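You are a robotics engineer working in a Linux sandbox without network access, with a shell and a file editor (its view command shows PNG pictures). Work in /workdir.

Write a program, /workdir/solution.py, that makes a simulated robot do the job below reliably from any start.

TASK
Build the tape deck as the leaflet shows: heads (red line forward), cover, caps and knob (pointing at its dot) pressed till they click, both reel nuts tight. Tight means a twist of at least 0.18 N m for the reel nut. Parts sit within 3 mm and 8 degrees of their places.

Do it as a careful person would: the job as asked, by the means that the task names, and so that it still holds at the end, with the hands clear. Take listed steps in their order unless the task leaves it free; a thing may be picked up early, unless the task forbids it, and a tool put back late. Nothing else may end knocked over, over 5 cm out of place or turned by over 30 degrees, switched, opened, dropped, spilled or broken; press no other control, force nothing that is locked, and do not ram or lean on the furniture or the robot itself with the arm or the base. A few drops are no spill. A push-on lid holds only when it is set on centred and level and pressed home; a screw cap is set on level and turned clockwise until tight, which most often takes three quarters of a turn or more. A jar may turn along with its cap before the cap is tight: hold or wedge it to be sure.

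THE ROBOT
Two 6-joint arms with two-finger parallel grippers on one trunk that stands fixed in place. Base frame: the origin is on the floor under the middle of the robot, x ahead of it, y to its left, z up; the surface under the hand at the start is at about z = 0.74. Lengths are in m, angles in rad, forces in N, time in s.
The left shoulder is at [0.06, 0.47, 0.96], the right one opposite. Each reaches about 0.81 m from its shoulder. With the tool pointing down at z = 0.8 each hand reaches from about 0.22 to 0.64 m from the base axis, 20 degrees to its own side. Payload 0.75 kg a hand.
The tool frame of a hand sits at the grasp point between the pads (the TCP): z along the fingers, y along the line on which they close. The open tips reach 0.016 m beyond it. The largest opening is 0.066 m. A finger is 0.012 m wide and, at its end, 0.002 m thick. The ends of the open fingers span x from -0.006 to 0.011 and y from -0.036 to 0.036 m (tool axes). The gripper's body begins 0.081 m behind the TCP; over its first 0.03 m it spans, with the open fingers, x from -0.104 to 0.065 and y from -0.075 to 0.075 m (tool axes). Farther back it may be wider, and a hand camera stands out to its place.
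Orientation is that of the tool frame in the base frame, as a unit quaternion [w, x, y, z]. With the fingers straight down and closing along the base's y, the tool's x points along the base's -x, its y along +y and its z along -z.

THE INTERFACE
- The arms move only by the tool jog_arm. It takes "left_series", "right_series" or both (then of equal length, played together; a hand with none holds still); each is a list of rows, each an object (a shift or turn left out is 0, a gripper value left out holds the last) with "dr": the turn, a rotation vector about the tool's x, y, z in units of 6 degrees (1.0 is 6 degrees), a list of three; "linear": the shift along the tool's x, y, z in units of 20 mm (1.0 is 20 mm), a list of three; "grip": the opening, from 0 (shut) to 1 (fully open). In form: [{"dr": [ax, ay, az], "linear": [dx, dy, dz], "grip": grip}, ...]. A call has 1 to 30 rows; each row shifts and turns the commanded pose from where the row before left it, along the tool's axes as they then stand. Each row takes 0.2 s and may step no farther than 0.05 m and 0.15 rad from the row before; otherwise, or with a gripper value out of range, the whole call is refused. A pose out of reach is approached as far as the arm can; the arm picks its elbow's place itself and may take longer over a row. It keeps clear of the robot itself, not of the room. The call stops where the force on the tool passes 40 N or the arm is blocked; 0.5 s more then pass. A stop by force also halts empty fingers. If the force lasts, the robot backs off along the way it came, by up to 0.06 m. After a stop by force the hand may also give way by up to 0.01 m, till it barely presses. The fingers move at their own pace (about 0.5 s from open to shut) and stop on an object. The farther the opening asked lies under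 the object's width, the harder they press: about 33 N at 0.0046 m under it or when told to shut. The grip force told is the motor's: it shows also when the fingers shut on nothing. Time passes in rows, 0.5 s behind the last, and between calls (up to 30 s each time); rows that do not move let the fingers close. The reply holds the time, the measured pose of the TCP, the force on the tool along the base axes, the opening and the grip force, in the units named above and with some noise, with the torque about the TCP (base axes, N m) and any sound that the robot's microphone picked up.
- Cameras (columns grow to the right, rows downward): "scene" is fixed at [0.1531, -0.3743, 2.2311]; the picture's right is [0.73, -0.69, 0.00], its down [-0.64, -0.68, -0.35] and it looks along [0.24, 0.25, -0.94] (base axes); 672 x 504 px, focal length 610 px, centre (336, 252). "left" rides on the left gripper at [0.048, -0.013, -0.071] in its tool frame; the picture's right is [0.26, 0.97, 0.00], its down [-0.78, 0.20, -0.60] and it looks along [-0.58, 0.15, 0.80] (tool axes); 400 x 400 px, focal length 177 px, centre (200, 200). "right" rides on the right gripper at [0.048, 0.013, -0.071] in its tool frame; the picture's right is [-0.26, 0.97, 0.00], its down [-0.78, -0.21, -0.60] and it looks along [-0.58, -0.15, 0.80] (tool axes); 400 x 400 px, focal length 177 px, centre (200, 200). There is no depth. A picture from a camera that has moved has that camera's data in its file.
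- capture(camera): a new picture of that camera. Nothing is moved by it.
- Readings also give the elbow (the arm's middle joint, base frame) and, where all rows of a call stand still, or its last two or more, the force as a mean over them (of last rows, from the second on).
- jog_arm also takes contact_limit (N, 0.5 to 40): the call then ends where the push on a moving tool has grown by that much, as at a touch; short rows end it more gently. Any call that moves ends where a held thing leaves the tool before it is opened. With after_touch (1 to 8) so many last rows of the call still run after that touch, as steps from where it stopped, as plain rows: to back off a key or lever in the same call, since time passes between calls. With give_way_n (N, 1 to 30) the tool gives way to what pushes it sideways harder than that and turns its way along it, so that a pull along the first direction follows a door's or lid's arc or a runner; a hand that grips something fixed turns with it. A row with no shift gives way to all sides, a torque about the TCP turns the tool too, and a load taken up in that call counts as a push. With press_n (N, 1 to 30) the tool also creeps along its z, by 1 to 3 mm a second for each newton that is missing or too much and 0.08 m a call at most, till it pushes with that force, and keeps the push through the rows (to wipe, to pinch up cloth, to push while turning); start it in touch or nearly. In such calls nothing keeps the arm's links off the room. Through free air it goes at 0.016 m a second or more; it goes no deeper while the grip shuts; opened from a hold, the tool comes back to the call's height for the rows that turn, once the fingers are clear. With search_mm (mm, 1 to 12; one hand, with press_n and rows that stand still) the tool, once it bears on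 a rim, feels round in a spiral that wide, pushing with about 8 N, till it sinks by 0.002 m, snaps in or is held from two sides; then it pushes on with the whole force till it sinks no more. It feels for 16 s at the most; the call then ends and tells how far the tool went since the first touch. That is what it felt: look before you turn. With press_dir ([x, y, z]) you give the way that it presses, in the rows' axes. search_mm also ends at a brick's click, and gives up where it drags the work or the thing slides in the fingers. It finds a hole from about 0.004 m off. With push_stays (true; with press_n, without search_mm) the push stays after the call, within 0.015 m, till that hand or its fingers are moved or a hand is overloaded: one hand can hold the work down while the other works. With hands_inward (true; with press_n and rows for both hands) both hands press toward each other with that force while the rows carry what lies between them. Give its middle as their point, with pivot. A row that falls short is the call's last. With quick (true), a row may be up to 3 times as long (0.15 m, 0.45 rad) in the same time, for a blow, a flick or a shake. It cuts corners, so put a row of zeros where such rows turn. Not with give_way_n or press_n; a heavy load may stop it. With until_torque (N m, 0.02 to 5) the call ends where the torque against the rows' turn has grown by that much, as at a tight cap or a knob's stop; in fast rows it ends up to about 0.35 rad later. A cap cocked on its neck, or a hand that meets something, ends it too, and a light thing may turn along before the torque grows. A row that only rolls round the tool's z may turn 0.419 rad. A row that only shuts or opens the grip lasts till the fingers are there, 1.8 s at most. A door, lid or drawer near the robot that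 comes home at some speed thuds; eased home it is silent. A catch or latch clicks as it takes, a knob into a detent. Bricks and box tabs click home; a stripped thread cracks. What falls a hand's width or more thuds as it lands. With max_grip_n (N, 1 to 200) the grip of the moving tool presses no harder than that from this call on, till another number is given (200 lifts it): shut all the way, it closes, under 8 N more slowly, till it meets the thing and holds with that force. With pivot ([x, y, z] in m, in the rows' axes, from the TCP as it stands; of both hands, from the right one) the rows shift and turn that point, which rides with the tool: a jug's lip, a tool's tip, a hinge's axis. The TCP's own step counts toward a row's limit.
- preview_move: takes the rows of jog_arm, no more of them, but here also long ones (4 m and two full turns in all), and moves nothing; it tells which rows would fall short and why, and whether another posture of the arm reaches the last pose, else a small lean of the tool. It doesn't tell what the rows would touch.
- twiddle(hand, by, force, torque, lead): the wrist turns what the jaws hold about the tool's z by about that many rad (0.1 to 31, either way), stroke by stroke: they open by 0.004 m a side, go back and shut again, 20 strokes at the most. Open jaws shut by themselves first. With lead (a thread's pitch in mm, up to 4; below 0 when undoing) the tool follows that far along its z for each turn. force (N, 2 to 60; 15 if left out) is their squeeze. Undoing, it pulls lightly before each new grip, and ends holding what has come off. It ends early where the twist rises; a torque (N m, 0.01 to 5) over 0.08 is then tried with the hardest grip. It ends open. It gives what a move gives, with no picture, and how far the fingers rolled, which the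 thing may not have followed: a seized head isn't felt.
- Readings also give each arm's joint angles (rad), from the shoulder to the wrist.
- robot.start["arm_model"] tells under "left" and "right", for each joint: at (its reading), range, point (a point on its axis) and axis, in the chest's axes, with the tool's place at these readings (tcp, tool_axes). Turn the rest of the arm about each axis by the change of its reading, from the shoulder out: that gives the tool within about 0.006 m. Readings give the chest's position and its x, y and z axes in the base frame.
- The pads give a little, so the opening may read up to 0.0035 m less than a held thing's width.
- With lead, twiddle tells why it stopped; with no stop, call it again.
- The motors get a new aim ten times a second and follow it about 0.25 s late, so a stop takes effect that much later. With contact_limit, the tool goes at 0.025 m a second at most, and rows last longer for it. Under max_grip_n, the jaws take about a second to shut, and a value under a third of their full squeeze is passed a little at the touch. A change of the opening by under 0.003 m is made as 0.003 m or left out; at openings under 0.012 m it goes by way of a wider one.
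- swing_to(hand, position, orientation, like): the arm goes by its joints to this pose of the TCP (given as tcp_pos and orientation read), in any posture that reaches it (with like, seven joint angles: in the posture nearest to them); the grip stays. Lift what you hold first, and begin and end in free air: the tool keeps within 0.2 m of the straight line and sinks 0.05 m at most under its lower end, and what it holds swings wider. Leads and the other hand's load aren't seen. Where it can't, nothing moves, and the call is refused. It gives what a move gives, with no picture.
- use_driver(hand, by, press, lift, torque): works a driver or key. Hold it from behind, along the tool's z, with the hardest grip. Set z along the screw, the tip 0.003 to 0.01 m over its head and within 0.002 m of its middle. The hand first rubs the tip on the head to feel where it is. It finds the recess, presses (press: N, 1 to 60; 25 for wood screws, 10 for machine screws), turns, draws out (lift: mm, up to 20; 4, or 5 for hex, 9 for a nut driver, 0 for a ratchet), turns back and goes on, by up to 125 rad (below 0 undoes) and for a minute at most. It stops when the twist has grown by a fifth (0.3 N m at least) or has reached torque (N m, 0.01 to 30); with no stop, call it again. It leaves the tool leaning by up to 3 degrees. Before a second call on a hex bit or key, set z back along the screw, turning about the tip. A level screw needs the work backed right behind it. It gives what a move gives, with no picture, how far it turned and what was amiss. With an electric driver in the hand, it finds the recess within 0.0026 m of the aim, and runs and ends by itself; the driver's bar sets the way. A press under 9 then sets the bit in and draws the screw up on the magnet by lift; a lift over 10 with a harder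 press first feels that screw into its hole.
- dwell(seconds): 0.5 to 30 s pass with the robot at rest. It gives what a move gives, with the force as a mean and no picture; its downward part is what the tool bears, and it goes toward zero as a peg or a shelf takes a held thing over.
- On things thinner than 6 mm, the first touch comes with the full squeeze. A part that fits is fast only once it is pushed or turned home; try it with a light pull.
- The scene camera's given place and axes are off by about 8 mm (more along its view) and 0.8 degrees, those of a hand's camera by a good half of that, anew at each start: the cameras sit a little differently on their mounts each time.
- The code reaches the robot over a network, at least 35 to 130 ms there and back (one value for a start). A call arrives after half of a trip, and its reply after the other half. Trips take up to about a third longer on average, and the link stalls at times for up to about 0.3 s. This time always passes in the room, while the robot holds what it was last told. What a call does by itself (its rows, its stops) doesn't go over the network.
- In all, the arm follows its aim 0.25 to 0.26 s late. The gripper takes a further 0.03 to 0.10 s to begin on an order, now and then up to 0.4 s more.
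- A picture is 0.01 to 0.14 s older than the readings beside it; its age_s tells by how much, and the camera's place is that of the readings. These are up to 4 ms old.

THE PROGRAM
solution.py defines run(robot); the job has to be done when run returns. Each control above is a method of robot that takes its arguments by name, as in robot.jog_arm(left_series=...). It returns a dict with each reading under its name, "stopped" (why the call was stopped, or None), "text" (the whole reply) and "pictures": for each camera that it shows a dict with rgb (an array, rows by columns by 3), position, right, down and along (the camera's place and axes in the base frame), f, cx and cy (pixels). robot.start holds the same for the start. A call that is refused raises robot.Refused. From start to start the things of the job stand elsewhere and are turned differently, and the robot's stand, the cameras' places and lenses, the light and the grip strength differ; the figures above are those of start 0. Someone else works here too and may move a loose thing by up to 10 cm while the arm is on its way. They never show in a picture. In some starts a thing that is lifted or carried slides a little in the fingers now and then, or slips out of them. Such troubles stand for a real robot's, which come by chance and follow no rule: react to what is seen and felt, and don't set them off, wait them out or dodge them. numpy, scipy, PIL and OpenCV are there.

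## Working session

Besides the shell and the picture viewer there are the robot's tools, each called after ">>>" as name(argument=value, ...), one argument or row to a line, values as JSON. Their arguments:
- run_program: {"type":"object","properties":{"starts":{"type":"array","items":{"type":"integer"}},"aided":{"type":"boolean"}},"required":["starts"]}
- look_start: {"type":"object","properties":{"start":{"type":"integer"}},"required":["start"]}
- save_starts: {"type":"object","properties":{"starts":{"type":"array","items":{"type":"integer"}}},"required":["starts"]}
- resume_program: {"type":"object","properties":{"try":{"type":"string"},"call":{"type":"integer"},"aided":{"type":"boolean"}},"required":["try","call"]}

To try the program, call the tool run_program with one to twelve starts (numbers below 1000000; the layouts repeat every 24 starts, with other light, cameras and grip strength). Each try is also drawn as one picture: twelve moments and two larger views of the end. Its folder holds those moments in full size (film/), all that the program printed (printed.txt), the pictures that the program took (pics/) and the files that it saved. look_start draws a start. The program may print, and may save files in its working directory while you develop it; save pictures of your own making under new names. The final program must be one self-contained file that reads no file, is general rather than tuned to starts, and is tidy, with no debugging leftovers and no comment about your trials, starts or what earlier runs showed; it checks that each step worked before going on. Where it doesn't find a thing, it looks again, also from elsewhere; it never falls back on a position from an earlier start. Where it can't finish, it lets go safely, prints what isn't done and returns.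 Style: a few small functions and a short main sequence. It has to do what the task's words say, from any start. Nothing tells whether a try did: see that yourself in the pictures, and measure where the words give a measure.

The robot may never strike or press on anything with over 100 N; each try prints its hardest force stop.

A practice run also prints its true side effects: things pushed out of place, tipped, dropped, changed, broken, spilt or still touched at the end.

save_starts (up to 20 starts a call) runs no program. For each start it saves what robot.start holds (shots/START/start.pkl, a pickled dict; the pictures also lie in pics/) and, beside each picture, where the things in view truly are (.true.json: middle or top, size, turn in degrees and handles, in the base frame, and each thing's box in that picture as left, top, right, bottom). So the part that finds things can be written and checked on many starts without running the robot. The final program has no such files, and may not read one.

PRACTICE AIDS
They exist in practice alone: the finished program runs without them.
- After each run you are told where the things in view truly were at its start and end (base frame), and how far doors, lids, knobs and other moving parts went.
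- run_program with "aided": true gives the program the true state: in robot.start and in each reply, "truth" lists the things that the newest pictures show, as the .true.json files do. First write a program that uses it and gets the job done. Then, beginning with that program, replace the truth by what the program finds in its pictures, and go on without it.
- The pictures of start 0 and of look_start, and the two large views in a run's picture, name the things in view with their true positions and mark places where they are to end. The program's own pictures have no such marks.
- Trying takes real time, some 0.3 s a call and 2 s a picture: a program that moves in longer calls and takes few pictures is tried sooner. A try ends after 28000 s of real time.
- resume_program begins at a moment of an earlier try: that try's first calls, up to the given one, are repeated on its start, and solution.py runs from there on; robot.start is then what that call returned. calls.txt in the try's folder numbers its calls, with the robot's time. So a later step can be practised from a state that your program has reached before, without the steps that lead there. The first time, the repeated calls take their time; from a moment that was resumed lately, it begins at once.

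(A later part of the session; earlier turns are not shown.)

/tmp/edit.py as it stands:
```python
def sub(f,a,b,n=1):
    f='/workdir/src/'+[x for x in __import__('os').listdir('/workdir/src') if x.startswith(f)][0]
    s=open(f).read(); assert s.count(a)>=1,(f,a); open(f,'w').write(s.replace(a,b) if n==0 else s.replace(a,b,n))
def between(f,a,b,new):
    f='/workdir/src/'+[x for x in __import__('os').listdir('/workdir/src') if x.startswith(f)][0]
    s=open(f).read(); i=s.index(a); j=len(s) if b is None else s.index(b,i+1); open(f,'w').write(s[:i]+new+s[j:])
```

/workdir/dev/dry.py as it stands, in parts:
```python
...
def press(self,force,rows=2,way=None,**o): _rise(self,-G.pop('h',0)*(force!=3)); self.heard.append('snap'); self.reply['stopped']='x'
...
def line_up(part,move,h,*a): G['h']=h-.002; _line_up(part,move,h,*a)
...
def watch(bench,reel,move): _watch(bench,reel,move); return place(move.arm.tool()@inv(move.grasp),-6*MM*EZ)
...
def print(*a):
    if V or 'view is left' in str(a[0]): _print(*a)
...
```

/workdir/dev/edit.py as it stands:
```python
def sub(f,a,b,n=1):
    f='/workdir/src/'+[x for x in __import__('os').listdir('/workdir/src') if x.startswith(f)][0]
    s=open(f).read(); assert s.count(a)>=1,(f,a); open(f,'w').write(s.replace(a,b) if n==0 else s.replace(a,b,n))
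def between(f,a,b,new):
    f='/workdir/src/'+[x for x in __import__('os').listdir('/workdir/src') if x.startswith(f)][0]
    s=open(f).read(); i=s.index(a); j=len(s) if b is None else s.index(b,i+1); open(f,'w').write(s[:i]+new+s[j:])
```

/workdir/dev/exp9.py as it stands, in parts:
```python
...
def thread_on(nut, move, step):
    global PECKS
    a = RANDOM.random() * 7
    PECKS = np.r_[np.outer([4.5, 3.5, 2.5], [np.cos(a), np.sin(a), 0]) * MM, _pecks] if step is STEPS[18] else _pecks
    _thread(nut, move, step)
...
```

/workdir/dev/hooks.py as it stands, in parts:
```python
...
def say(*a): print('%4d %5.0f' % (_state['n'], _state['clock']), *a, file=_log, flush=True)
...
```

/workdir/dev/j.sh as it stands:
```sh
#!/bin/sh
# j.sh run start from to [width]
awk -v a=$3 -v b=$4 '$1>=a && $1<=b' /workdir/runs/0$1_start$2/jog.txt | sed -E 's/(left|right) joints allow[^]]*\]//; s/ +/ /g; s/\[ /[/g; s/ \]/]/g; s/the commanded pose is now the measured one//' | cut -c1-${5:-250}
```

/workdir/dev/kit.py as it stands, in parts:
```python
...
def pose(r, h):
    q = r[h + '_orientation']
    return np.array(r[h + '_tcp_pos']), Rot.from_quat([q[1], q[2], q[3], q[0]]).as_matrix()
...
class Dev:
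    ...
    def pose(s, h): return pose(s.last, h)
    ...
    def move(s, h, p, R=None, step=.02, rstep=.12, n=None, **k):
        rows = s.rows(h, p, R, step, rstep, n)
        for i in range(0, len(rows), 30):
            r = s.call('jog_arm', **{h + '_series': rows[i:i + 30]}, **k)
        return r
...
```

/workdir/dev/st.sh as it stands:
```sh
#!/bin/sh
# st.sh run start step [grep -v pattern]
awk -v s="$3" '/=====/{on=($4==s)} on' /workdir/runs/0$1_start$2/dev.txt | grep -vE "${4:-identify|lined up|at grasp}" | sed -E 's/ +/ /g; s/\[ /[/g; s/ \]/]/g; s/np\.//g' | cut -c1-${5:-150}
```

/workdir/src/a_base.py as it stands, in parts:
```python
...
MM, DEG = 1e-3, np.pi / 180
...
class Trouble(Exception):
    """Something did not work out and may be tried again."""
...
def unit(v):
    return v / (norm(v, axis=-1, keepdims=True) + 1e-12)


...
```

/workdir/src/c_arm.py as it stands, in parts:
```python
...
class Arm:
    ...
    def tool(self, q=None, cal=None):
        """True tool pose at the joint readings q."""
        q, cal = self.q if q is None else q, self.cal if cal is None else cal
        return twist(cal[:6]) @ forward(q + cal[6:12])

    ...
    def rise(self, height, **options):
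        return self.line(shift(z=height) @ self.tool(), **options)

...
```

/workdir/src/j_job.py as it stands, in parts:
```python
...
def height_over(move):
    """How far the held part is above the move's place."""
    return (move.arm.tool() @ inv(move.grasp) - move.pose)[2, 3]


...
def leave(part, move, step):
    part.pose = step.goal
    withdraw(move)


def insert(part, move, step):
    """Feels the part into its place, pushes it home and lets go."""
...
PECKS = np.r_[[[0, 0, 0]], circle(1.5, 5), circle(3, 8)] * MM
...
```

```bash
cd /workdir; for s in 93 84; do dev/st.sh 30 $s 18 'identify|at grasp|orient|lined|gauge|hover|inspected|gripped|next' 110 | head -14;  dev/st.sh 30 $s 19 'identify|at grasp|orient|lined|gauge|hover|inspected|gripped|next' 110 | head -8; done; dev/st.sh 30 79 18 'identify|at grasp|orient|lined|gauge|hover|inspected|gripped|next' 110 | head -14;  dev/st.sh 30 79 4 'identify|at grasp|orient|lined|gauge|hover|inspected|gripped|next' 110
```

```text
 2 6 ===== 18 reel nut
 8 18 move right tool z [0.67 0.22 -0.71] x [0.67 0.22 0.71] way [0. 0. 1.] cost 1.4
 30 59 pecked [4.31 -1.29 0.] [6.24 0.66 -0.3] [-0.7, 0.0, 2.5]
 31 60 pulled [4.89 -1.51 1.36] [-0.5, 0.4, -1.9]
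 39 70 examined reel nut [1.99 5.89 3.39 0. 0. 0.] score 0.01
 41 72 deck 1.00 [-0.19 0.97 0. 0. 0. 0.09]
 53 88 seek reel nut 3 [101 77 9] 1.43
 65 102 move right tool z [0.33 0.72 -0.61] x [-0.26 -0.55 -0.79] way [0. 0. 1.] cost 8.3
 87 138 set down [-0.41 0. -0.8]
 96 150 move left tool z [-0.09 -0.6 -0.79] x [0.12 0.78 -0.61] way [0. 0. 1.] cost 2.0
 118 190 pecked [4.12 1.8 0.] [5.78 0.38 1.24] [-1.1, 0.6, 2.9]
 119 191 pulled [5.42 0.14 4.33] [2.6, -1.7, -1.1]
 126 199 pecked [3.21 1.4 0.] [5.17 0.69 -0.] [-0.9, 1.0, 2.0]
 127 200 pulled [4.65 0.86 3.81] [3.4, -3.0, -1.0]
 147 230 ===== 19 reel nut
 153 241 move right tool z [-0.25 0.06 -0.97] x [-0.94 0.23 0.26] way [0. 0. 1.] cost 0.3
 174 271 pecked [0. 0. 0.] [0.73 0.16 -2.31] [0.4, 1.5, -4.6]
 175 272 pulled [-1.24 -1.27 3.91] [-1.1, 0.4, -1.3]
 183 281 pecked [1.5 0. 0.] [-0.1 -0.4 -2.6] [-1.8, -0.5, -1.2]
 184 282 pulled [-2.48 -2.52 1.48] [-0.5, 0.0, -0.9]
 194 295 pecked [0.46 1.43 0.] [1.21 0.96 -3.35] [1.9, 1.5, -4.1]
 195 296 pulled [0.31 0.53 -3.01] [10.3, 7.5, -17.9]
 2 7 ===== 18 reel nut
 8 18 move right tool z [-0.02 0.12 -0.99] x [-0.96 -0.27 -0.02] way [0. 0. 1.] cost 4.9
 26 46 set down [-0.8 0.22 2.84]
 35 61 move left tool z [0.49 -0.36 -0.79] x [0.64 -0.47 0.61] way [0. 0. 1.] cost 1.3
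 55 103 pecked [4.41 0.91 0.] [7.96 -0.58 0.86] [-0.4, -0.5, 2.2]
 56 104 pulled [5.32 0.47 2.03] [0.0, 0.4, -1.3]
 64 114 examined reel nut [6.03 2.27 -2.21 0. 0. 0.] score -0.04
 68 124 deck 1.00 [0.38 0.02 0. 0. -0. 0.37]
 81 145 seek reel nut 3 [99 87 9] 1.37 [114 -159 15] 0.24
 94 168 move left tool z [0.36 -0.71 -0.61] x [0.28 -0.54 0.79] way [0. 0. 1.] cost 7.4
 110 201 set down [1.01 -0.51 0.77]
 119 216 move right tool z [0.1 0.6 -0.79] x [-0.13 -0.78 -0.61] way [0. 0. 1.] cost 2.6
 138 250 pecked [-4.08 -1.9 0.] [-2.66 -0.43 1.] [0.9, 1.2, -0.1]
 139 251 pulled [-4.33 -1.9 2.14] [0.2, -0.1, -0.8]
 267 475 ===== 19 reel nut
 276 494 move right tool z [-0.14 -0.35 -0.92] x [-0.35 -0.86 0.38] way [0. 0. 1.] cost 0.4
 295 526 pecked [0. 0. 0.] [0.56 0.36 0.68] [-0.8, -1.7, -2.9]
 296 528 pulled [-0.61 -0.56 2.63] [-0.1, 0.5, -1.4]
 304 540 examined reel nut [-1.48 4.99 -11.11 0. 0. 0.] score -0.10
 306 543 deck 1.00 [-0.07 0.31 -0. -0. 0. -0.13]
 312 552 move right tool z [0.55 0.32 -0.78] x [-0.67 -0.39 -0.63] way [0. 0. 1.] cost 2.3
 331 584 pecked [0. 0. 0.] [0.7 -0.5 0.87] [-0.3, 0.5, 1.4]
 66 120 ===== 18 reel nut
 73 136 move right tool z [-0.13 -0.59 -0.79] x [-0.18 -0.77 0.61] way [0. 0. 1.] cost 1.3
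 93 165 pecked [-3.82 2.37 0.] [0.06 4.14 1.93] [-0.4, -2.0, 1.1]
 94 166 pulled [-1.18 3.09 1.57] [0.1, 0.8, -1.5]
 103 183 examined reel nut [-3.2 3.27 -12.51 0. 0. 0.] score -0.28
 107 192 deck 1.00 [-0.17 1.07 -0. -0. -0. -0.02]
 114 208 move left tool z [0.29 -0.41 -0.86] x [0.5 -0.71 0.5] way [0. 0. 1.] cost 5.2
 133 232 set down [0.11 -0.32 0.51]
 142 245 move left tool z [-0.09 -0.6 -0.79] x [0.12 0.78 -0.61] way [0. 0. 1.] cost 2.0
 162 279 pecked [-4.37 1.08 0.] [-3.08 -1.56 2.16] [0.0, 0.2, 2.7]
 163 280 pulled [-4.37 -1.11 4.47] [-0.6, 0.0, -1.3]
 171 289 examined reel nut [0.66 -0.9 4.05 0. 0. 0.] score -0.30
 174 298 deck 1.00 [-0.47 0.69 0. 0. 0. 0.85]
 187 320 seek reel nut 3 [22 61 9] 1.49
 2 6 ===== 4 knob
 8 18 move left tool z [0. 0. -1.] x [-0.1 -0.99 -0.] way [0. 0. 1.] cost 0.2
 26 51 searched False [-0.47 -0.31 3.2] sank
 28 55 pressed False [-0.62 0.37 0.63] [-0.5, 0.6, 1.4]
 35 66 examined knob [-0.36 0.24 1.33 0. 0. -3.52] score 1.29
 43 82 pushed home True [-0.24 0.99 -3.16] [-1.5, 1.2, 5.8]
 49 94 examined knob [-0.39 -0.18 0.06 0. 0. -2.55] score 1.31
 59 110 pointed -8.908725462347466
 66 120 examined knob [-0.79 -0.17 -0.01 0. 0. 0.02] score 1.41
```

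```bash
cd /workdir && cat > /tmp/pk.py <<'EOF'
import re,glob,sys,numpy as np
for d in sorted(sum([glob.glob('/workdir/runs/0%s_start*'%r) for r in sys.argv[1:]],[])):
    out=''
    for l in open(d+'/dev.txt'):
        v=lambda i: np.array(re.findall(r'\[([^]]*)\]',l)[i].split(),float)
        if 'next True' in l and '44.' in l: tz=v(2); out+='\n%s n%s %s t%2.0f:'%(d[-11:],l.split()[0],'L' if '80.  44' in l and '-80' not in l else 'R',np.degrees(np.arccos(-tz[2])))
        if 'pecked' in l: p=v(1); out+=' (%.1f %.1f %.1f)'%tuple(p)
        if 'pulled' in l: F=float(l.rsplit(',',1)[1].strip(' ]\n')); out+='%+.0f'%(v(0)[2]-p[2])+('LOCK' if F<-6 else '')
        if 'examined reel nut' in l: e=v(0); s=float(l.split()[-1]); out+=' => %s'%('z%.1f r%.1f'%(e[2],np.hypot(*e[:2])) if s>.4 else 'FELL')
    print(out,end='')
EOF
python3 /tmp/pk.py 26 30 | cut -c1-330; grep -H "passed its limit" runs/030_start*/jog.txt | sed -E 's/ +/ /g' | cut -c6-60
```

```text
026_start73 n83 R t52: (6.2 0.9 3.9)-0 => FELL
026_start73 n170 R t45: (-2.2 1.9 2.6)-0 => FELL
026_start73 n257 R t52: (5.5 3.9 2.0)-2 => z-1.2 r0.2
026_start73 n293 R t23: (1.0 -0.4 0.4)+2 => z-0.9 r0.3
026_start75 n132 R t23: (1.8 5.7 1.5)-1 => z-0.5 r1.5
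026_start79 n69 R t38: (2.9 1.9 1.8)+1 => z-1.1 r0.3
026_start79 n108 R t 8: (1.0 0.5 0.7)+1 => z-0.3 r1.6
026_start83 n114 R t23: (3.4 -1.9 3.1)+0 => FELL
026_start83 n189 R t52: (4.4 0.8 1.8)+0 => z2.2 r0.9
026_start83 n222 R t 8: (-0.0 0.4 0.5)+1 => z-0.3 r0.6
026_start84 n185 R t38: (-0.7 0.4 -0.4)+2 => z-0.8 r0.7
026_start84 n224 R t23: (0.9 0.3 0.2)+0 => z0.2 r0.8
026_start86 n116 R t52: (4.9 4.1 1.3)+0 => FELL
026_start86 n160 R t52: (-1.4 1.7 -0.2)+0 => FELL
026_start86 n224 R t52: (3.6 1.1 0.4)+0 => FELL
026_start86 n301 R t52: (-0.2 -1.7 0.4)+0 => z-2.4 r0.7
026_start86 n340 R t 8: (3.9 1.6 1.7)+0 => z1.2 r2.7
026_start92 n245 R t23: (2.5 4.1 3.2)-0 => z0.3 r4.4
026_start92 n496 R t23: (-8.4 -0.0 18.1)-0
026_start92 n546 R t23: (5.1 -1.1 2.1)+0 => FELL
026_start92 n583 R t60:
026_start92 n617 R t38: (3.3 -1.2 2.8)+0 => FELL
026_start92 n773 R t52: (0.2 -0.3 1.0)+0 => z-1.0 r1.0
026_start93 n80 R t45:
026_start93 n127 R t45: (3.7 1.0 1.4)+0 => z-0.8 r0.6
026_start93 n163 R t14: (1.3 -0.4 0.7)+1 => z-1.2 r0.3
030_start73 n20 R t52: (6.0 0.4 3.5)+6 (5.8 1.7 1.6)+5 (4.0 0.1 1.4)+5 (2.8 0.9 1.6)+6 (3.5 -0.6 1.4)+1 => FELL
030_start73 n118 R t30: (-2.3 -0.2 1.4)+5 (-3.2 -0.9 -0.5)+5 (0.2 2.1 -0.8)+6 (0.2 -0.1 -1.3)+2 => FELL
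030_start73 n225 R t52: (6.3 0.1 1.5)+3 (5.7 1.0 -0.2)+3 (1.7 0.1 -2.6)+5 (1.3 0.2 -2.4)+6 (1.7 0.1 -2.9)+8 (1.4 0.3 -2.5)+4 (0.9 0.6 -2.5)+3 (0.5 0.6 -2.2)+4 (3.7 -1.8 -0.7)+6 (5.7 -1.6 -0.7)+9 (4.2 2.4 -1.1)+6 (0.9 3.5 -1.0)+2 => FELL
030_start73 n428 R t45: (5.1 2.5 2.1)+4 (6.9 1.3 0.5)+3 (3.9 0.2 -0.0)+7 (0.8 0.7 -2.3)+2 => FELL
030_start73 n535 R t52: (0.6 -0.3 -0.7)+6 (0.8 0.2 -2.0)+5 (2.1 2.3 -0.4)+4 (0.5 0.7 -2.4)+5 (-0.1 -3.0 -0.8)+5 (1.0 0.3 -2.6)+3 (5.3 -0.7 -0.8)+5 (4.1 3.5 -0.7)+7 (0.4 0.7 -2.1)+4 (-1.5 0.8 -0.8)+6 (-1.8 -1.5 -0.8)+5 (-0.6 -3.4 -1.0)+6 (1.3 -0.2 -2.7)+3 (4.0 -2.8 -1.0)+6
030_start73 n703 R t 8: (0.7 0.2 -0.6)+4 (3.8 2.9 0.3)+2 => FELL
030_start73 n786 R t52: (0.6 0.6 -1.3)+8 (1.2 1.4 -2.8)+8 (1.0 1.0 -3.0)+10 (-0.3 -0.2 -3.4)+7 (0.2 0.2 -2.8)+8 (1.1 0.9 -3.0)+7 (6.7 2.8 -0.9)+6 (0.6 0.8 -2.8)+9 (3.3 4.1 -1.4)+6 (0.2 0.5 -3.2)+7 (-0.4 -0.3 -2.7)+7 (-0.8 -0.4 -3.0)+8 (2.1 -2.7 -1.3)+5 (4.8 1.1 -1.3)+7
030_start73 n959 R t 8: (0.9 -0.3 -0.7)+0LOCK => z-1.3 r0.8
030_start79 n83 R t38: (0.1 4.1 1.9)-0 => FELL
030_start79 n156 R t52: (-3.1 -1.6 2.2)+2 => FELL
030_start79 n239 R t52: (3.1 -5.2 0.9)+6 (3.9 -4.2 -0.2)+2 => FELL
030_start79 n340 R t45: (-0.5 5.8 3.2)+1 => FELL => FELL
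030_start79 n436 R t45: (-0.4 -2.1 1.8)+5 (0.4 -1.3 0.8)+6 (0.2 1.0 0.2)+3
030_start84 n48 R t38: (8.0 -0.6 0.9)+1 => FELL
030_start84 n130 R t52: (-2.7 -0.4 1.0)+1 => FELL
030_start84 n223 R t52: (2.7 4.0 -0.5)+5 (3.0 1.8 -0.8)+3 (4.2 0.8 -1.6)+4 (0.1 -1.7 -3.2)+2 => z-1.0 r0.5
030_start84 n289 R t23: (0.6 0.4 0.7)+2 => FELL
030_start84 n325 R t60: (0.7 -0.5 0.9)+6 (2.9 0.7 -0.2)+4 (1.7 1.2 -0.6)+5 (0.5 1.0 -0.8)+5 (0.5 -0.6 -0.9)+5 (1.9 -0.9 -0.8)+5 (4.4 0.5 -1.2)+6 (3.6 3.3 -1.0)+6 (0.4 3.6 -0.9)+6 (-1.0 2.7 -0.9)+5 (-1.6 0.3 -0.8)+4 (0.3 -1.4 -0.9)+5 (1.7 -2.9 -0.8)+5 (3.6 -1.3 -1.0)+4
030_start84 n514 R t52: (1.1 0.4 -0.0)+4 (2.0 -0.2 -2.3)+3 (1.8 0.2 -2.7)+6 (1.5 0.1 -2.8)+3 (1.1 0.2 -3.0)+2 => z-0.8 r0.6
030_start93 n20 R t45:
030_start93 n23 R t46: (6.2 0.7 -0.3)+2 => FELL
030_start93 n108 R t52: (5.8 0.4 1.2)+3 (5.2 0.7 -0.0)+4 (0.9 -1.4 -2.1)+0 => z-0.4 r1.1
030_start93 n162 R t14:
030_start93 n164 R t16: (0.7 0.2 -2.3)+6 (-0.1 -0.4 -2.6)+4 (1.2 1.0 -3.4)+0LOCK => z-1.4 r1.0
030_start73/jog.txt:542 801.9 r press 6 {'press_n': 5} 
030_start84/jog.txt:543 878.4 r press 6 {'press_n': 5} 
```

```bash
cd /workdir && cat > /tmp/pk2.py <<'EOF'
import re,glob,sys,numpy as np
for d in sorted(sum([glob.glob('/workdir/runs/0%s_start*'%r) for r in sys.argv[1:]],[])):
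    out=''; on=False
    for l in open(d+'/dev.txt'):
        if '=====' in l: on='reel nut' in l
        if not on: continue
        v=lambda i: np.array(re.findall(r'\[([^]]*)\]',l)[i].split(),float)
        if 'next True' in l and '44.' in l or 'next True' in l: tz=v(2); out+='\n%s n%s t%2.0f:'%(d[-11:],l.split()[0],np.degrees(np.arccos(-tz[2])))
        if 'searched' in l or 'pressed' in l or 'lined' in l: p=v(0); out+=' %s(%.1f %.1f %.1f)'%(l.split()[2][0],*p)+('SANK' if 'sank' in l else '')
        if 'examined reel nut' in l and '=>' not in out.split('\n')[-1]: e=v(0); s=float(l.split()[-1]); out+=' => %s'%('z%.1f r%.1f'%(e[2],np.hypot(*e[:2])) if s>.4 else 'FELL')
    print(out,end='')
EOF
python3 /tmp/pk2.py 25 24 23 | cut -c1-230; dev/j.sh 30 73 538 544 200
```

```text
025_start73 n1015 t45: l(-0.4 -0.4 6.5) s(0.6 0.8 3.4) => FELL l(-0.7 -0.2 3.3)
025_start73 n1100 t45: l(-2.3 0.6 3.9) s(2.8 -0.7 -1.2)SANK => z0.1 r1.0 l(0.3 -0.3 4.8)
025_start73 n1206 t38: l(-0.5 0.7 10.6) s(1.1 -0.2 -1.0) => z0.3 r0.9
025_start73 n1345 t14: l(-0.2 0.1 6.9) s(1.7 -0.1 0.7) => z-0.4 r0.8
025_start75 n1401 t23: l(0.0 0.8 7.3) s(-0.5 -0.1 -0.9) => z-0.7 r8.2
025_start75 n1435 t45: l(-0.2 0.5 7.8) s(-0.7 1.2 0.6)SANK => z-0.3 r1.0
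025_start75 n1570 t 8: l(2.5 0.8 8.9) s(-0.6 0.7 -0.0) => z-0.5 r0.7
025_start79 n859 t38: l(0.3 0.3 4.5)
025_start79 n927 t52: l(1.4 0.1 7.0) s(1.2 0.8 -0.5) => z0.3 r0.7
025_start79 n1065 t 8: l(-0.5 -0.0 6.9) s(0.1 -0.4 0.3) => z-0.3 r1.1
025_start83 n1175 t23: l(0.6 0.7 7.4) s(0.6 -0.3 1.5) => z-0.1 r0.4
025_start83 n1309 t 8: l(-0.5 0.3 6.7) s(1.9 15.1 3.1) => FELL
025_start83 n1344 t 8: l(-0.5 -0.3 6.3) s(-0.4 0.1 0.0) => z-0.0 r0.9 l(0.3 -0.1 3.7)
025_start84 n1120 t38: l(0.5 0.2 8.3) s(-0.2 0.2 0.3) => z2.3 r0.3
025_start84 n1351 t23: l(-0.5 0.3 7.5) s(0.5 -0.3 1.5) => z-2.1 r7.0
025_start84 n1385 t52: l(-0.1 -0.3 6.0) s(-0.1 -0.2 -0.4) => z-0.6 r0.7
025_start86 n1182 t45: l(-0.6 -0.4 7.2) s(0.2 -0.4 0.4) => z0.7 r0.9
025_start86 n1317 t 8: l(0.2 -0.7 7.4) s(1.1 0.4 -0.2)SANK => z-0.7 r1.0
025_start88 n1529 t14: l(0.3 -0.3 6.0) s(1.4 0.2 0.8) => z0.0 r1.7
025_start88 n1659 t52: l(-0.4 0.1 7.4) s(-0.2 -1.9 2.2) => FELL
025_start88 n1688 t22: l(-0.6 0.2 8.7) s(-2.1 0.6 2.3) => FELL
025_start88 n1720 t60: l(-0.1 -0.1 8.3) s(-0.6 -0.8 -1.3) => z-1.5 r1.1
025_start92 n1153 t23: l(-0.4 -0.3 8.9) s(0.6 0.1 1.5)SANK => z-0.9 r0.5
025_start92 n1296 t 8: l(-0.4 -0.0 7.4) s(0.9 -0.2 0.3) => z-0.2 r0.4
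025_start93 n865 t45: l(-0.4 0.1 7.0) s(0.5 -0.4 1.1) => z0.3 r1.1
025_start93 n1061 t14: l(-0.3 -0.3 6.2) s(1.1 -0.5 1.0) => FELL
538 795.6 r follow 4 q [654 817 1203 -1016 1291 -1289] tip [65.2 -85.2 49.47] w 24.8 F [0.4, 0.3, 0.9] T [-0.06, 0.06, 0.0] G 32.9 | 
539 797.1 r settle 5 q [658 813 1215 -1010 1283 -1297] tip [62.36 -83.25 46.49] w 24.8 F [-0.1, 0.4, 1.2] T [0.01, 0.03, -0.03] G 33.0 | 
540 798.8 r settle 5 q [658 805 1230 -1016 1281 -1288] tip [61.11 -85.07 47.72] w 24.8 F [-0.5, -0.6, 1.3] T [0.05, 0.02, 0.05] G 33.0 | 
541 800.3 r settle 5 q [654 809 1218 -1010 1286 -1292] tip [62.52 -85.6 48.55] w 24.8 F [0.9, 1.4, 0.8] T [-0.01, 0.01, -0.02] G 32.6 | 
542 801.9 r press 6 {'press_n': 5} stopped in row 5 (right hand): the force on the tool passed its limit at 40 N (the readings are from after the stop);  q [654 820 1228 -1019 1267 -1267] tip [63.05 -
543 802.9 r follow 2 q [654 812 1223 -1013 1278 -1285] tip [62.69 -85.96 45.55] w 24.8 F [0.2, -0.5, -2.8] T [0.03, -0.07, 0.01] G 33.0 | / stops so far: 1, the hardest at 40 N
544 803.9 r follow 2 q [654 793 1222 -1008 1289 -1302] tip [62.29 -86.19 55.88] w 24.8 F [0.1, 0.6, -2.1] T [0.04, -0.06, 0.04] G 33.5 | / stops so far: 1, the hardest at 40 N
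```

```bash
cd /workdir && python3 - <<'EOF'
import sys; sys.path.insert(0,'dev')
from edit import sub, between
between('j_', "def thread_on(", "def watch(", '''def thread_on(nut, move, step):
    """Sets the nut on the spindle's end, first well off centre, then round the middle till it sinks lower or is held fast."""
    arm, move.pose[2, 3], heights = move.arm, step.goal[2, 3], []
    for aside in np.r_[[7 * MM * unit(move.tool()[:3, 1] * [1, 1, 0])], PECKS]:
        line_up(nut, move, 7 * MM, aside)
        arm.press(5, 6)
        heights.append(height_over(move))
        say('pecked', aside * 1e3, (arm.tool() @ inv(move.grasp) - move.pose)[:3, 3] * 1e3, arm.reply[arm.name + '_force'])
        if heights[-1] < max(heights) - 1.3 * MM or arm.rise(9 * MM, contact_limit=10)['stopped']:
            return leave(nut, move, step)
    raise Trouble('it does not take the thread')


''')
EOF
dev/st.sh 30 75 8 'identify|at grasp|orient|lined|gauge|hover|gripped|next' 150;  dev/st.sh 30 88 8 'identify|at grasp|orient|lined|gauge|hover|gripped|next' 150; dev/st.sh 30 92 3 'identify|at grasp|orient|lined|gauge|hover|gripped|next|inspected' 150 | tail -5
```

```text
 37 90 ===== 8 guide roller
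 44 103 inspected guide roller [172.91 -94.09 -67.5] -> guide roller [172.92 -94.59 -67.5] up [0. 0. 1.] score 1.24
 44 103 drag right tool z [0.13 -0. -0.99] x [0.99 -0. 0.13] at [-4.14 4.14 7.] by [-0. -120. 0.] cost 1.6
 54 120 dragged [2.79 -34.48 -6.65] [2.8, 1.3, -0.9] [0.0, -0.01, -0.02]
 59 127 deck 1.00 [-0.57 -0.39 -0. -0. 0. -0.29]
 65 139 inspected guide roller [175.71 -129.07 -67.5] -> guide roller [182.29 -135.4 -61.2] up [0. 1. 0.] score -0.01
 71 147 seek guide roller 3 [173 -98 -67] 1.25 [128 34 13] 0.74 [127 -15 13] 0.45 [49 -233 -61] 0.42 [4 -152 13] 0.40 [-74 -189 -61] 0.28
 78 159 inspected guide roller [173.32 -98.68 -67.5] -> guide roller [172.83 -98.6 -67.5] up [0. 0. 1.] score 1.27
 84 170 inspected guide roller [172.83 -98.6 -67.5] -> guide roller [172.94 -98.75 -67.5] up [0. 0. 1.] score 1.26
 84 170 drag right tool z [0.13 -0. -0.99] x [0.99 -0. 0.13] at [-4.14 4.14 7.] by [-0. -120. 0.] cost 1.4
 96 199 dragged [2.48 -27.44 -1.91] [1.5, 2.7, 1.9] [0.01, 0.08, 0.01]
 97 201 dragged [3.67 -65.37 -16.05] [2.9, 2.9, 2.9] [-0.02, 0.04, 0.03]
 102 208 deck 1.00 [-0.73 -0.05 0. 0. -0. 0.27]
 108 221 inspected guide roller [176.61 -164.12 -67.5] -> guide roller [179.04 -161.19 -61.2] up [0. 1. 0.] score -0.09
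 114 229 seek guide roller 3 [175 -112 -67] 1.34 [127 -49 13] 0.47 [63 -69 13] 0.46 [22 -240 -59] 0.44 [-77 -178 -61] 0.35 [-40 -177 -61] 0.33
 120 237 inspected guide roller [175.86 -112.77 -67.5] -> guide roller [175.43 -112.78 -67.5] up [0. 0. 1.] score 1.27
 126 247 inspected guide roller [175.43 -112.78 -67.5] -> guide roller [175.87 -112.73 -67.5] up [0. 0. 1.] score 1.26
 126 247 drag right tool z [0.13 -0. -0.99] x [0.99 -0. 0.13] at [-5.85 0. 7.] by [-0. -90. 0.] cost 1.0
 134 266 dragged [1.04 -21.29 -0.01] [3.9, 4.8, 2.9] [-0.16, 0.08, -0.14]
 135 268 dragged [1.3 -19.52 2.66] [15.8, 20.4, 1.7] [-0.86, 0.69, -0.86]
 136 270 dragged [-5.72 -25.28 3.48] [18.1, 29.7, -1.1] [-0.96, 0.58, -1.12]
 137 271 dragged [-4.86 -30.95 2.6] [10.5, -1.0, 2.6] [-0.24, 0.21, -0.44]
 138 274 dragged [5.17 -58.72 -9.22] [0.9, -0.1, 0.8] [0.01, 0.05, -0.04]
 143 280 deck 1.00 [1.9 2.06 0.03 0.04 -0.04 18.32]
 149 292 inspected guide roller [186.06 -166.04 -67.47] -> guide roller [183.88 -165.59 -61.2] up [0. 1. 0.] score -0.11
 155 300 seek guide roller 3 [184 -124 -67] 1.33 [129 -133 13] 0.49 [28 -237 -59] 0.49 [129 -54 13] 0.46 [129 -81 13] 0.41 [-34 -177 -61] 0.33
 162 319 inspected guide roller [184.13 -124.55 -67.5] -> guide roller [184.52 -124. -67.5] up [0. 0. 1.] score 1.16
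 168 331 inspected guide roller [184.52 -124. -67.5] -> guide roller [184.64 -124.19 -67.5] up [0. 0. 1.] score 1.17
 168 331 PRINT Trouble with the guide roller: it is hemmed in.
 168 331 TROUBLE it is hemmed in
 170 336 deck 1.00 [-0.9 0.04 -0. -0. 0. -1.11]
 176 350 inspected guide roller [184.64 -124.19 -67.5] -> guide roller [184.46 -124.38 -67.5] up [0. 0. 1.] score 1.29
 176 350 drag right tool z [0.13 -0.02 -0.99] x [0.98 -0.17 0.13] at [-5.85 0. 7.] by [7.76 28.98 0.] cost 2.6
 186 367 dragged [15.59 27.81 -0.33] [-4.8, -3.4, 5.3] [0.04, 0.03, 0.01]
 191 373 deck 1.00 [-0.36 -0.02 0. 0. -0. 0.51]
 197 392 FAILED dev time limit
 198 397 END
 35 71 ===== 8 guide roller
 42 89 inspected guide roller [172.62 -58.03 -67.5] -> guide roller [173.14 -57.55 -67.5] up [0. 0. 1.] score 1.10
 42 89 drag right tool z [0.16 0.32 -0.93] x [0.93 0.27 0.25] at [4.14 4.14 7.] by [-0. -150. 0.] cost 4.5
 52 109 dragged [3.67 -24.37 -0.53] [4.5, 4.0, 4.3] [0.07, 0.02, 0.01]
 53 111 dragged [2.16 -62.45 -0.48] [5.3, 3.0, 2.7] [-0.01, 0.03, -0.01]
 54 114 dragged [3.82 -106.22 -1.22] [2.5, 0.2, 0.4] [0.0, 0.02, -0.04]
 55 116 dragged [1.1 -135.52 -14.17] [0.3, 0.6, 4.2] [-0.01, 0.08, 0.01]
 60 122 deck 1.00 [0.6 0.57 -0. -0. -0. -0.56]
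 66 136 inspected guide roller [174.25 -193.07 -67.5] -> guide roller [173.59 -189.68 -61.2] up [0. 1. 0.] score -0.14
 72 144 seek guide roller 3 [177 -134 -67] 1.23 [125 -56 13] 0.43 [-18 -253 -59] 0.37 [127 -139 13] 0.37 [127 -74 13] 0.28
 78 158 inspected guide roller [177.27 -134.84 -67.5] -> guide roller [177.59 -134.87 -67.5] up [0. 0. 1.] score 1.14
 84 173 inspected guide roller [177.59 -134.87 -67.5] -> guide roller [177.46 -134.9 -67.5] up [0. 0. 1.] score 1.15
 84 173 move right tool z [0.13 0.01 -0.99] x [-0.99 -0.05 -0.13] way [0. 0. 1.] cost 2.0
 102 216 searched False [1.29 -0.3 1.86] sank
 102 216 pressed False [1.29 -0.3 1.86] [0.1, -1.3, -1.4]
 109 226 examined guide roller [1.48 -0.18 0.98 0. 0. 0.] score 0.47
 111 232 END
 43 82 move right tool z [0. -0.17 -0.98] x [0.01 -0.98 0.17] way [0. 0. 1.] cost 1.2
 65 120 searched False [0.84 0.14 1.88] sank
 67 125 pressed True [1.58 1.64 -7.26] [2.5, 3.1, -5.9]
 74 138 examined cover [0.37 0.1 0.95 0. 0. -0.11] score 1.34
 75 142 END
```

```bash
cd /workdir && ls && wc -l src/*.py && cat build.sh && cat dev/cfg.py && cat dev/exp8.py && cat dev/hooks.py
```

```text
__pycache__
build.sh
dev
pics
runs
shots
solution.py
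src
src_v6
src_v7
src_v8
src_v9
start0
   128 src/a_base.py
    88 src/b_room.py
   220 src/c_arm.py
   156 src/d_calib.py
   137 src/e_kinds.py
   167 src/f_vision.py
   243 src/g_scene.py
   310 src/h_plan.py
    30 src/i_steps.py
   542 src/j_job.py
  2021 total
#!/bin/sh
# build.sh [dev files...] : solution.py from src/, with optional dev files appended
cd /workdir; cat src/*.py "$@" > solution.py; python3 -m py_compile solution.py && wc -l solution.py
RESUME, INSPECT, ONLY, CACHE, LIMIT, GO_ON = None, False, None, False, 450, True
def inspect_all(bench):
    say('missing', missing(bench.parts))
    for kind in missing(bench.parts):
        bench.seek(kind)
    for p in sorted([p for p in bench.parts if p.kind not in FIXTURES and not p.checked], key=lambda p: p.middle[1]):
        if p in bench.parts:
            try:
                q = bench.inspect(p)
                if not q or q.kind != p.kind: say('LOST', p.kind); bench.seek(p.kind, p.middle)
            except Trouble as e: say('TROUBLE', e)
    say('missing', missing(bench.parts))
    save(bench, 'inspected.pkl')
def run(robot):
    try:
        first = 0
        if RESUME:
            folder = glob.glob('/workdir/runs/' + RESUME[0])[0]
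            fake = Proxy(robot); fake.start = pickle.load(open('/workdir/shots/%d/start.pkl' % (int(folder.split('start')[-1]) % 24), 'rb'))
            bench = Bench(fake); D = pickle.load(open(folder + '/after%d.pkl' % RESUME[1], 'rb')); load(bench, D, True); _state['n'] = D['n']; first = RESUME[1] + 1
        else:
            bench = begin(robot)
            if INSPECT: _state['limit'] = 1500; inspect_all(bench)
        only = ONLY.get(_state.get('start')) if isinstance(ONLY, dict) else ONLY
        for i, step in list(enumerate(STEPS))[first:]:
            if only and i not in only: continue
            say('=====', i, step.kind); _state['limit'] = _state['clock'] + (LIMIT + 400 if i > 17 else LIMIT)
            try:
                do_step(bench, step)
            except (Failure, TimeoutError) as e:
                say('FAILED', e); _print('FAILED', i, e); _state['limit'] = _state['clock'] + 60
                for arm in bench.arms: let_go(arm, bench.room())
                if not GO_ON: break
            save(bench, 'after%d.pkl' % i)
        _state['limit'] = _state['clock'] + 60
        for arm in bench.arms: arm.park(bench.room())
        say('END')
    except Exception as e:
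        say(traceback.format_exc()); _print('CRASH', repr(e))


# ==== development hooks
import pickle, time, sys, glob, os, traceback
np.set_printoptions(precision=2, suppress=True, linewidth=220)
_log = open('dev.txt', 'w'); _calls = open('jog.txt', 'w'); _meta = open('meta.pkl', 'wb'); _state = dict(n=0, clock=0, truth=None)
def say(*a): print('%4d %5.0f' % (_state['n'], _state['clock']), *a, file=_log, flush=True)
def note(**k): pickle.dump(dict(k, n=_state['n']), _meta); _meta.flush()
class Proxy:
    def __init__(self, robot): self.robot, self.start, self.Refused = robot, robot.start, robot.Refused
    def __getattr__(self, name):
        def call(**k):
            if _state['clock'] > _state.get('limit', 1e9): raise TimeoutError('dev time limit')
            r = getattr(self.robot, name)(**k); _state['n'] += 1; _state['clock'] = r.get('clock', _state['clock']); _state['truth'] = r.get('truth'); return r
        return call
_snap = Arm.snap
def _snap2(self):
    p = _snap(self); p.n = _state['n']
    note(pic=True, arm=self.name, q=p.q, width=p.width, f=p.focal, cal=self.cal, mount=self.nominal_mount, white=getattr(self, 'white', None), by=sys._getframe(1).f_code.co_name + '<' + sys._getframe(2).f_code.co_name, truth=_state['truth'])
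    return p
Arm.snap = _snap2
_jog = Arm.jog
def _jog2(self, rows, **o):
    try: r = _jog(self, rows, **o)
    except Trouble: _logjog(self, self.reply, rows, o); raise
    _logjog(self, r, rows, o); return r
def _logjog(self, r, rows, o):
    o = {k: v for k, v in o.items() if k not in ('press_dir', 'pivot')}
    print(_state['n'], r['clock'], self.name[0], sys._getframe(2).f_code.co_name, len(rows), o or '', r['stopped'] or '', 'q', np.round(self.q * 1e3).astype(int), 'tip', place(self.tool(), [TIP_MIDDLE, 0, TIP]) * 1e3, 'w %.1f' % (self.width * 1e3), 'F', r[self.name + '_force'], 'T', r[self.name + '_ft_torque'], 'G', r[self.name + '_grip_force'],
          '|', ' / '.join(l for l in r['text'].split('\n') if not l.startswith(('left_', 'right_', 'chest', 'clock'))), file=_calls, flush=True)
Arm.jog = _jog2
def _signature(rgb): return cv2.resize(np.float32(rgb), (32, 24), interpolation=cv2.INTER_AREA)
def save(job, name):
    pickle.dump(dict(sig=_state.get('sig'), n=_state['n'], arms=[{k: v for k, v in a.__dict__.items() if k in ('cal', 'doubt', 'nominal_mount', 'white', 'lag', 'opening', 'load', 'q', 'width')} for a in job.arms],
                     parts=[{k: v for k, v in p.__dict__.items() if k != 'shape'} for p in job.parts]), open(name, 'wb'))
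def load(job, D, moving=False):
    for a, d in zip(job.arms, D['arms']): a.__dict__.update({k: v for k, v in d.items() if moving or k in ('cal', 'doubt', 'nominal_mount', 'white')})
    job.parts = []
    for d in D['parts']: p = Part(d['kind'], d['pose'], d['score']); p.__dict__.update(d); job.parts.append(p)
def begin(robot):
    """A job after its survey, from an earlier run of this start if there is one."""
    sig = _signature(robot.start['pictures']['scene']['rgb']); job = Bench(Proxy(robot))
    for f in sorted(glob.glob('/workdir/runs/*/inspected.pkl'))[::-1] * CACHE + sorted(glob.glob('/workdir/runs/*/stock.pkl'))[::-1] * CACHE:
        g = os.path.dirname(f) + '/pics/000_scene.png'
        if os.path.exists(g) and abs(_signature(cv2.imread(g)[..., ::-1]) - sig).mean() < .7:
            D = pickle.load(open(f, 'rb'))
            load(job, D); say('loaded', f); _state['start'] = int(f.split('start')[-1].split('/')[0])
            for a in job.arms: a.park(job.room())
            return job
    job.survey(); save(job, 'stock.pkl'); return job
_print = print
def print(*a, **k):
    if 'file' in k: _print(*a, **k)
    else: say('PRINT', *a)
```

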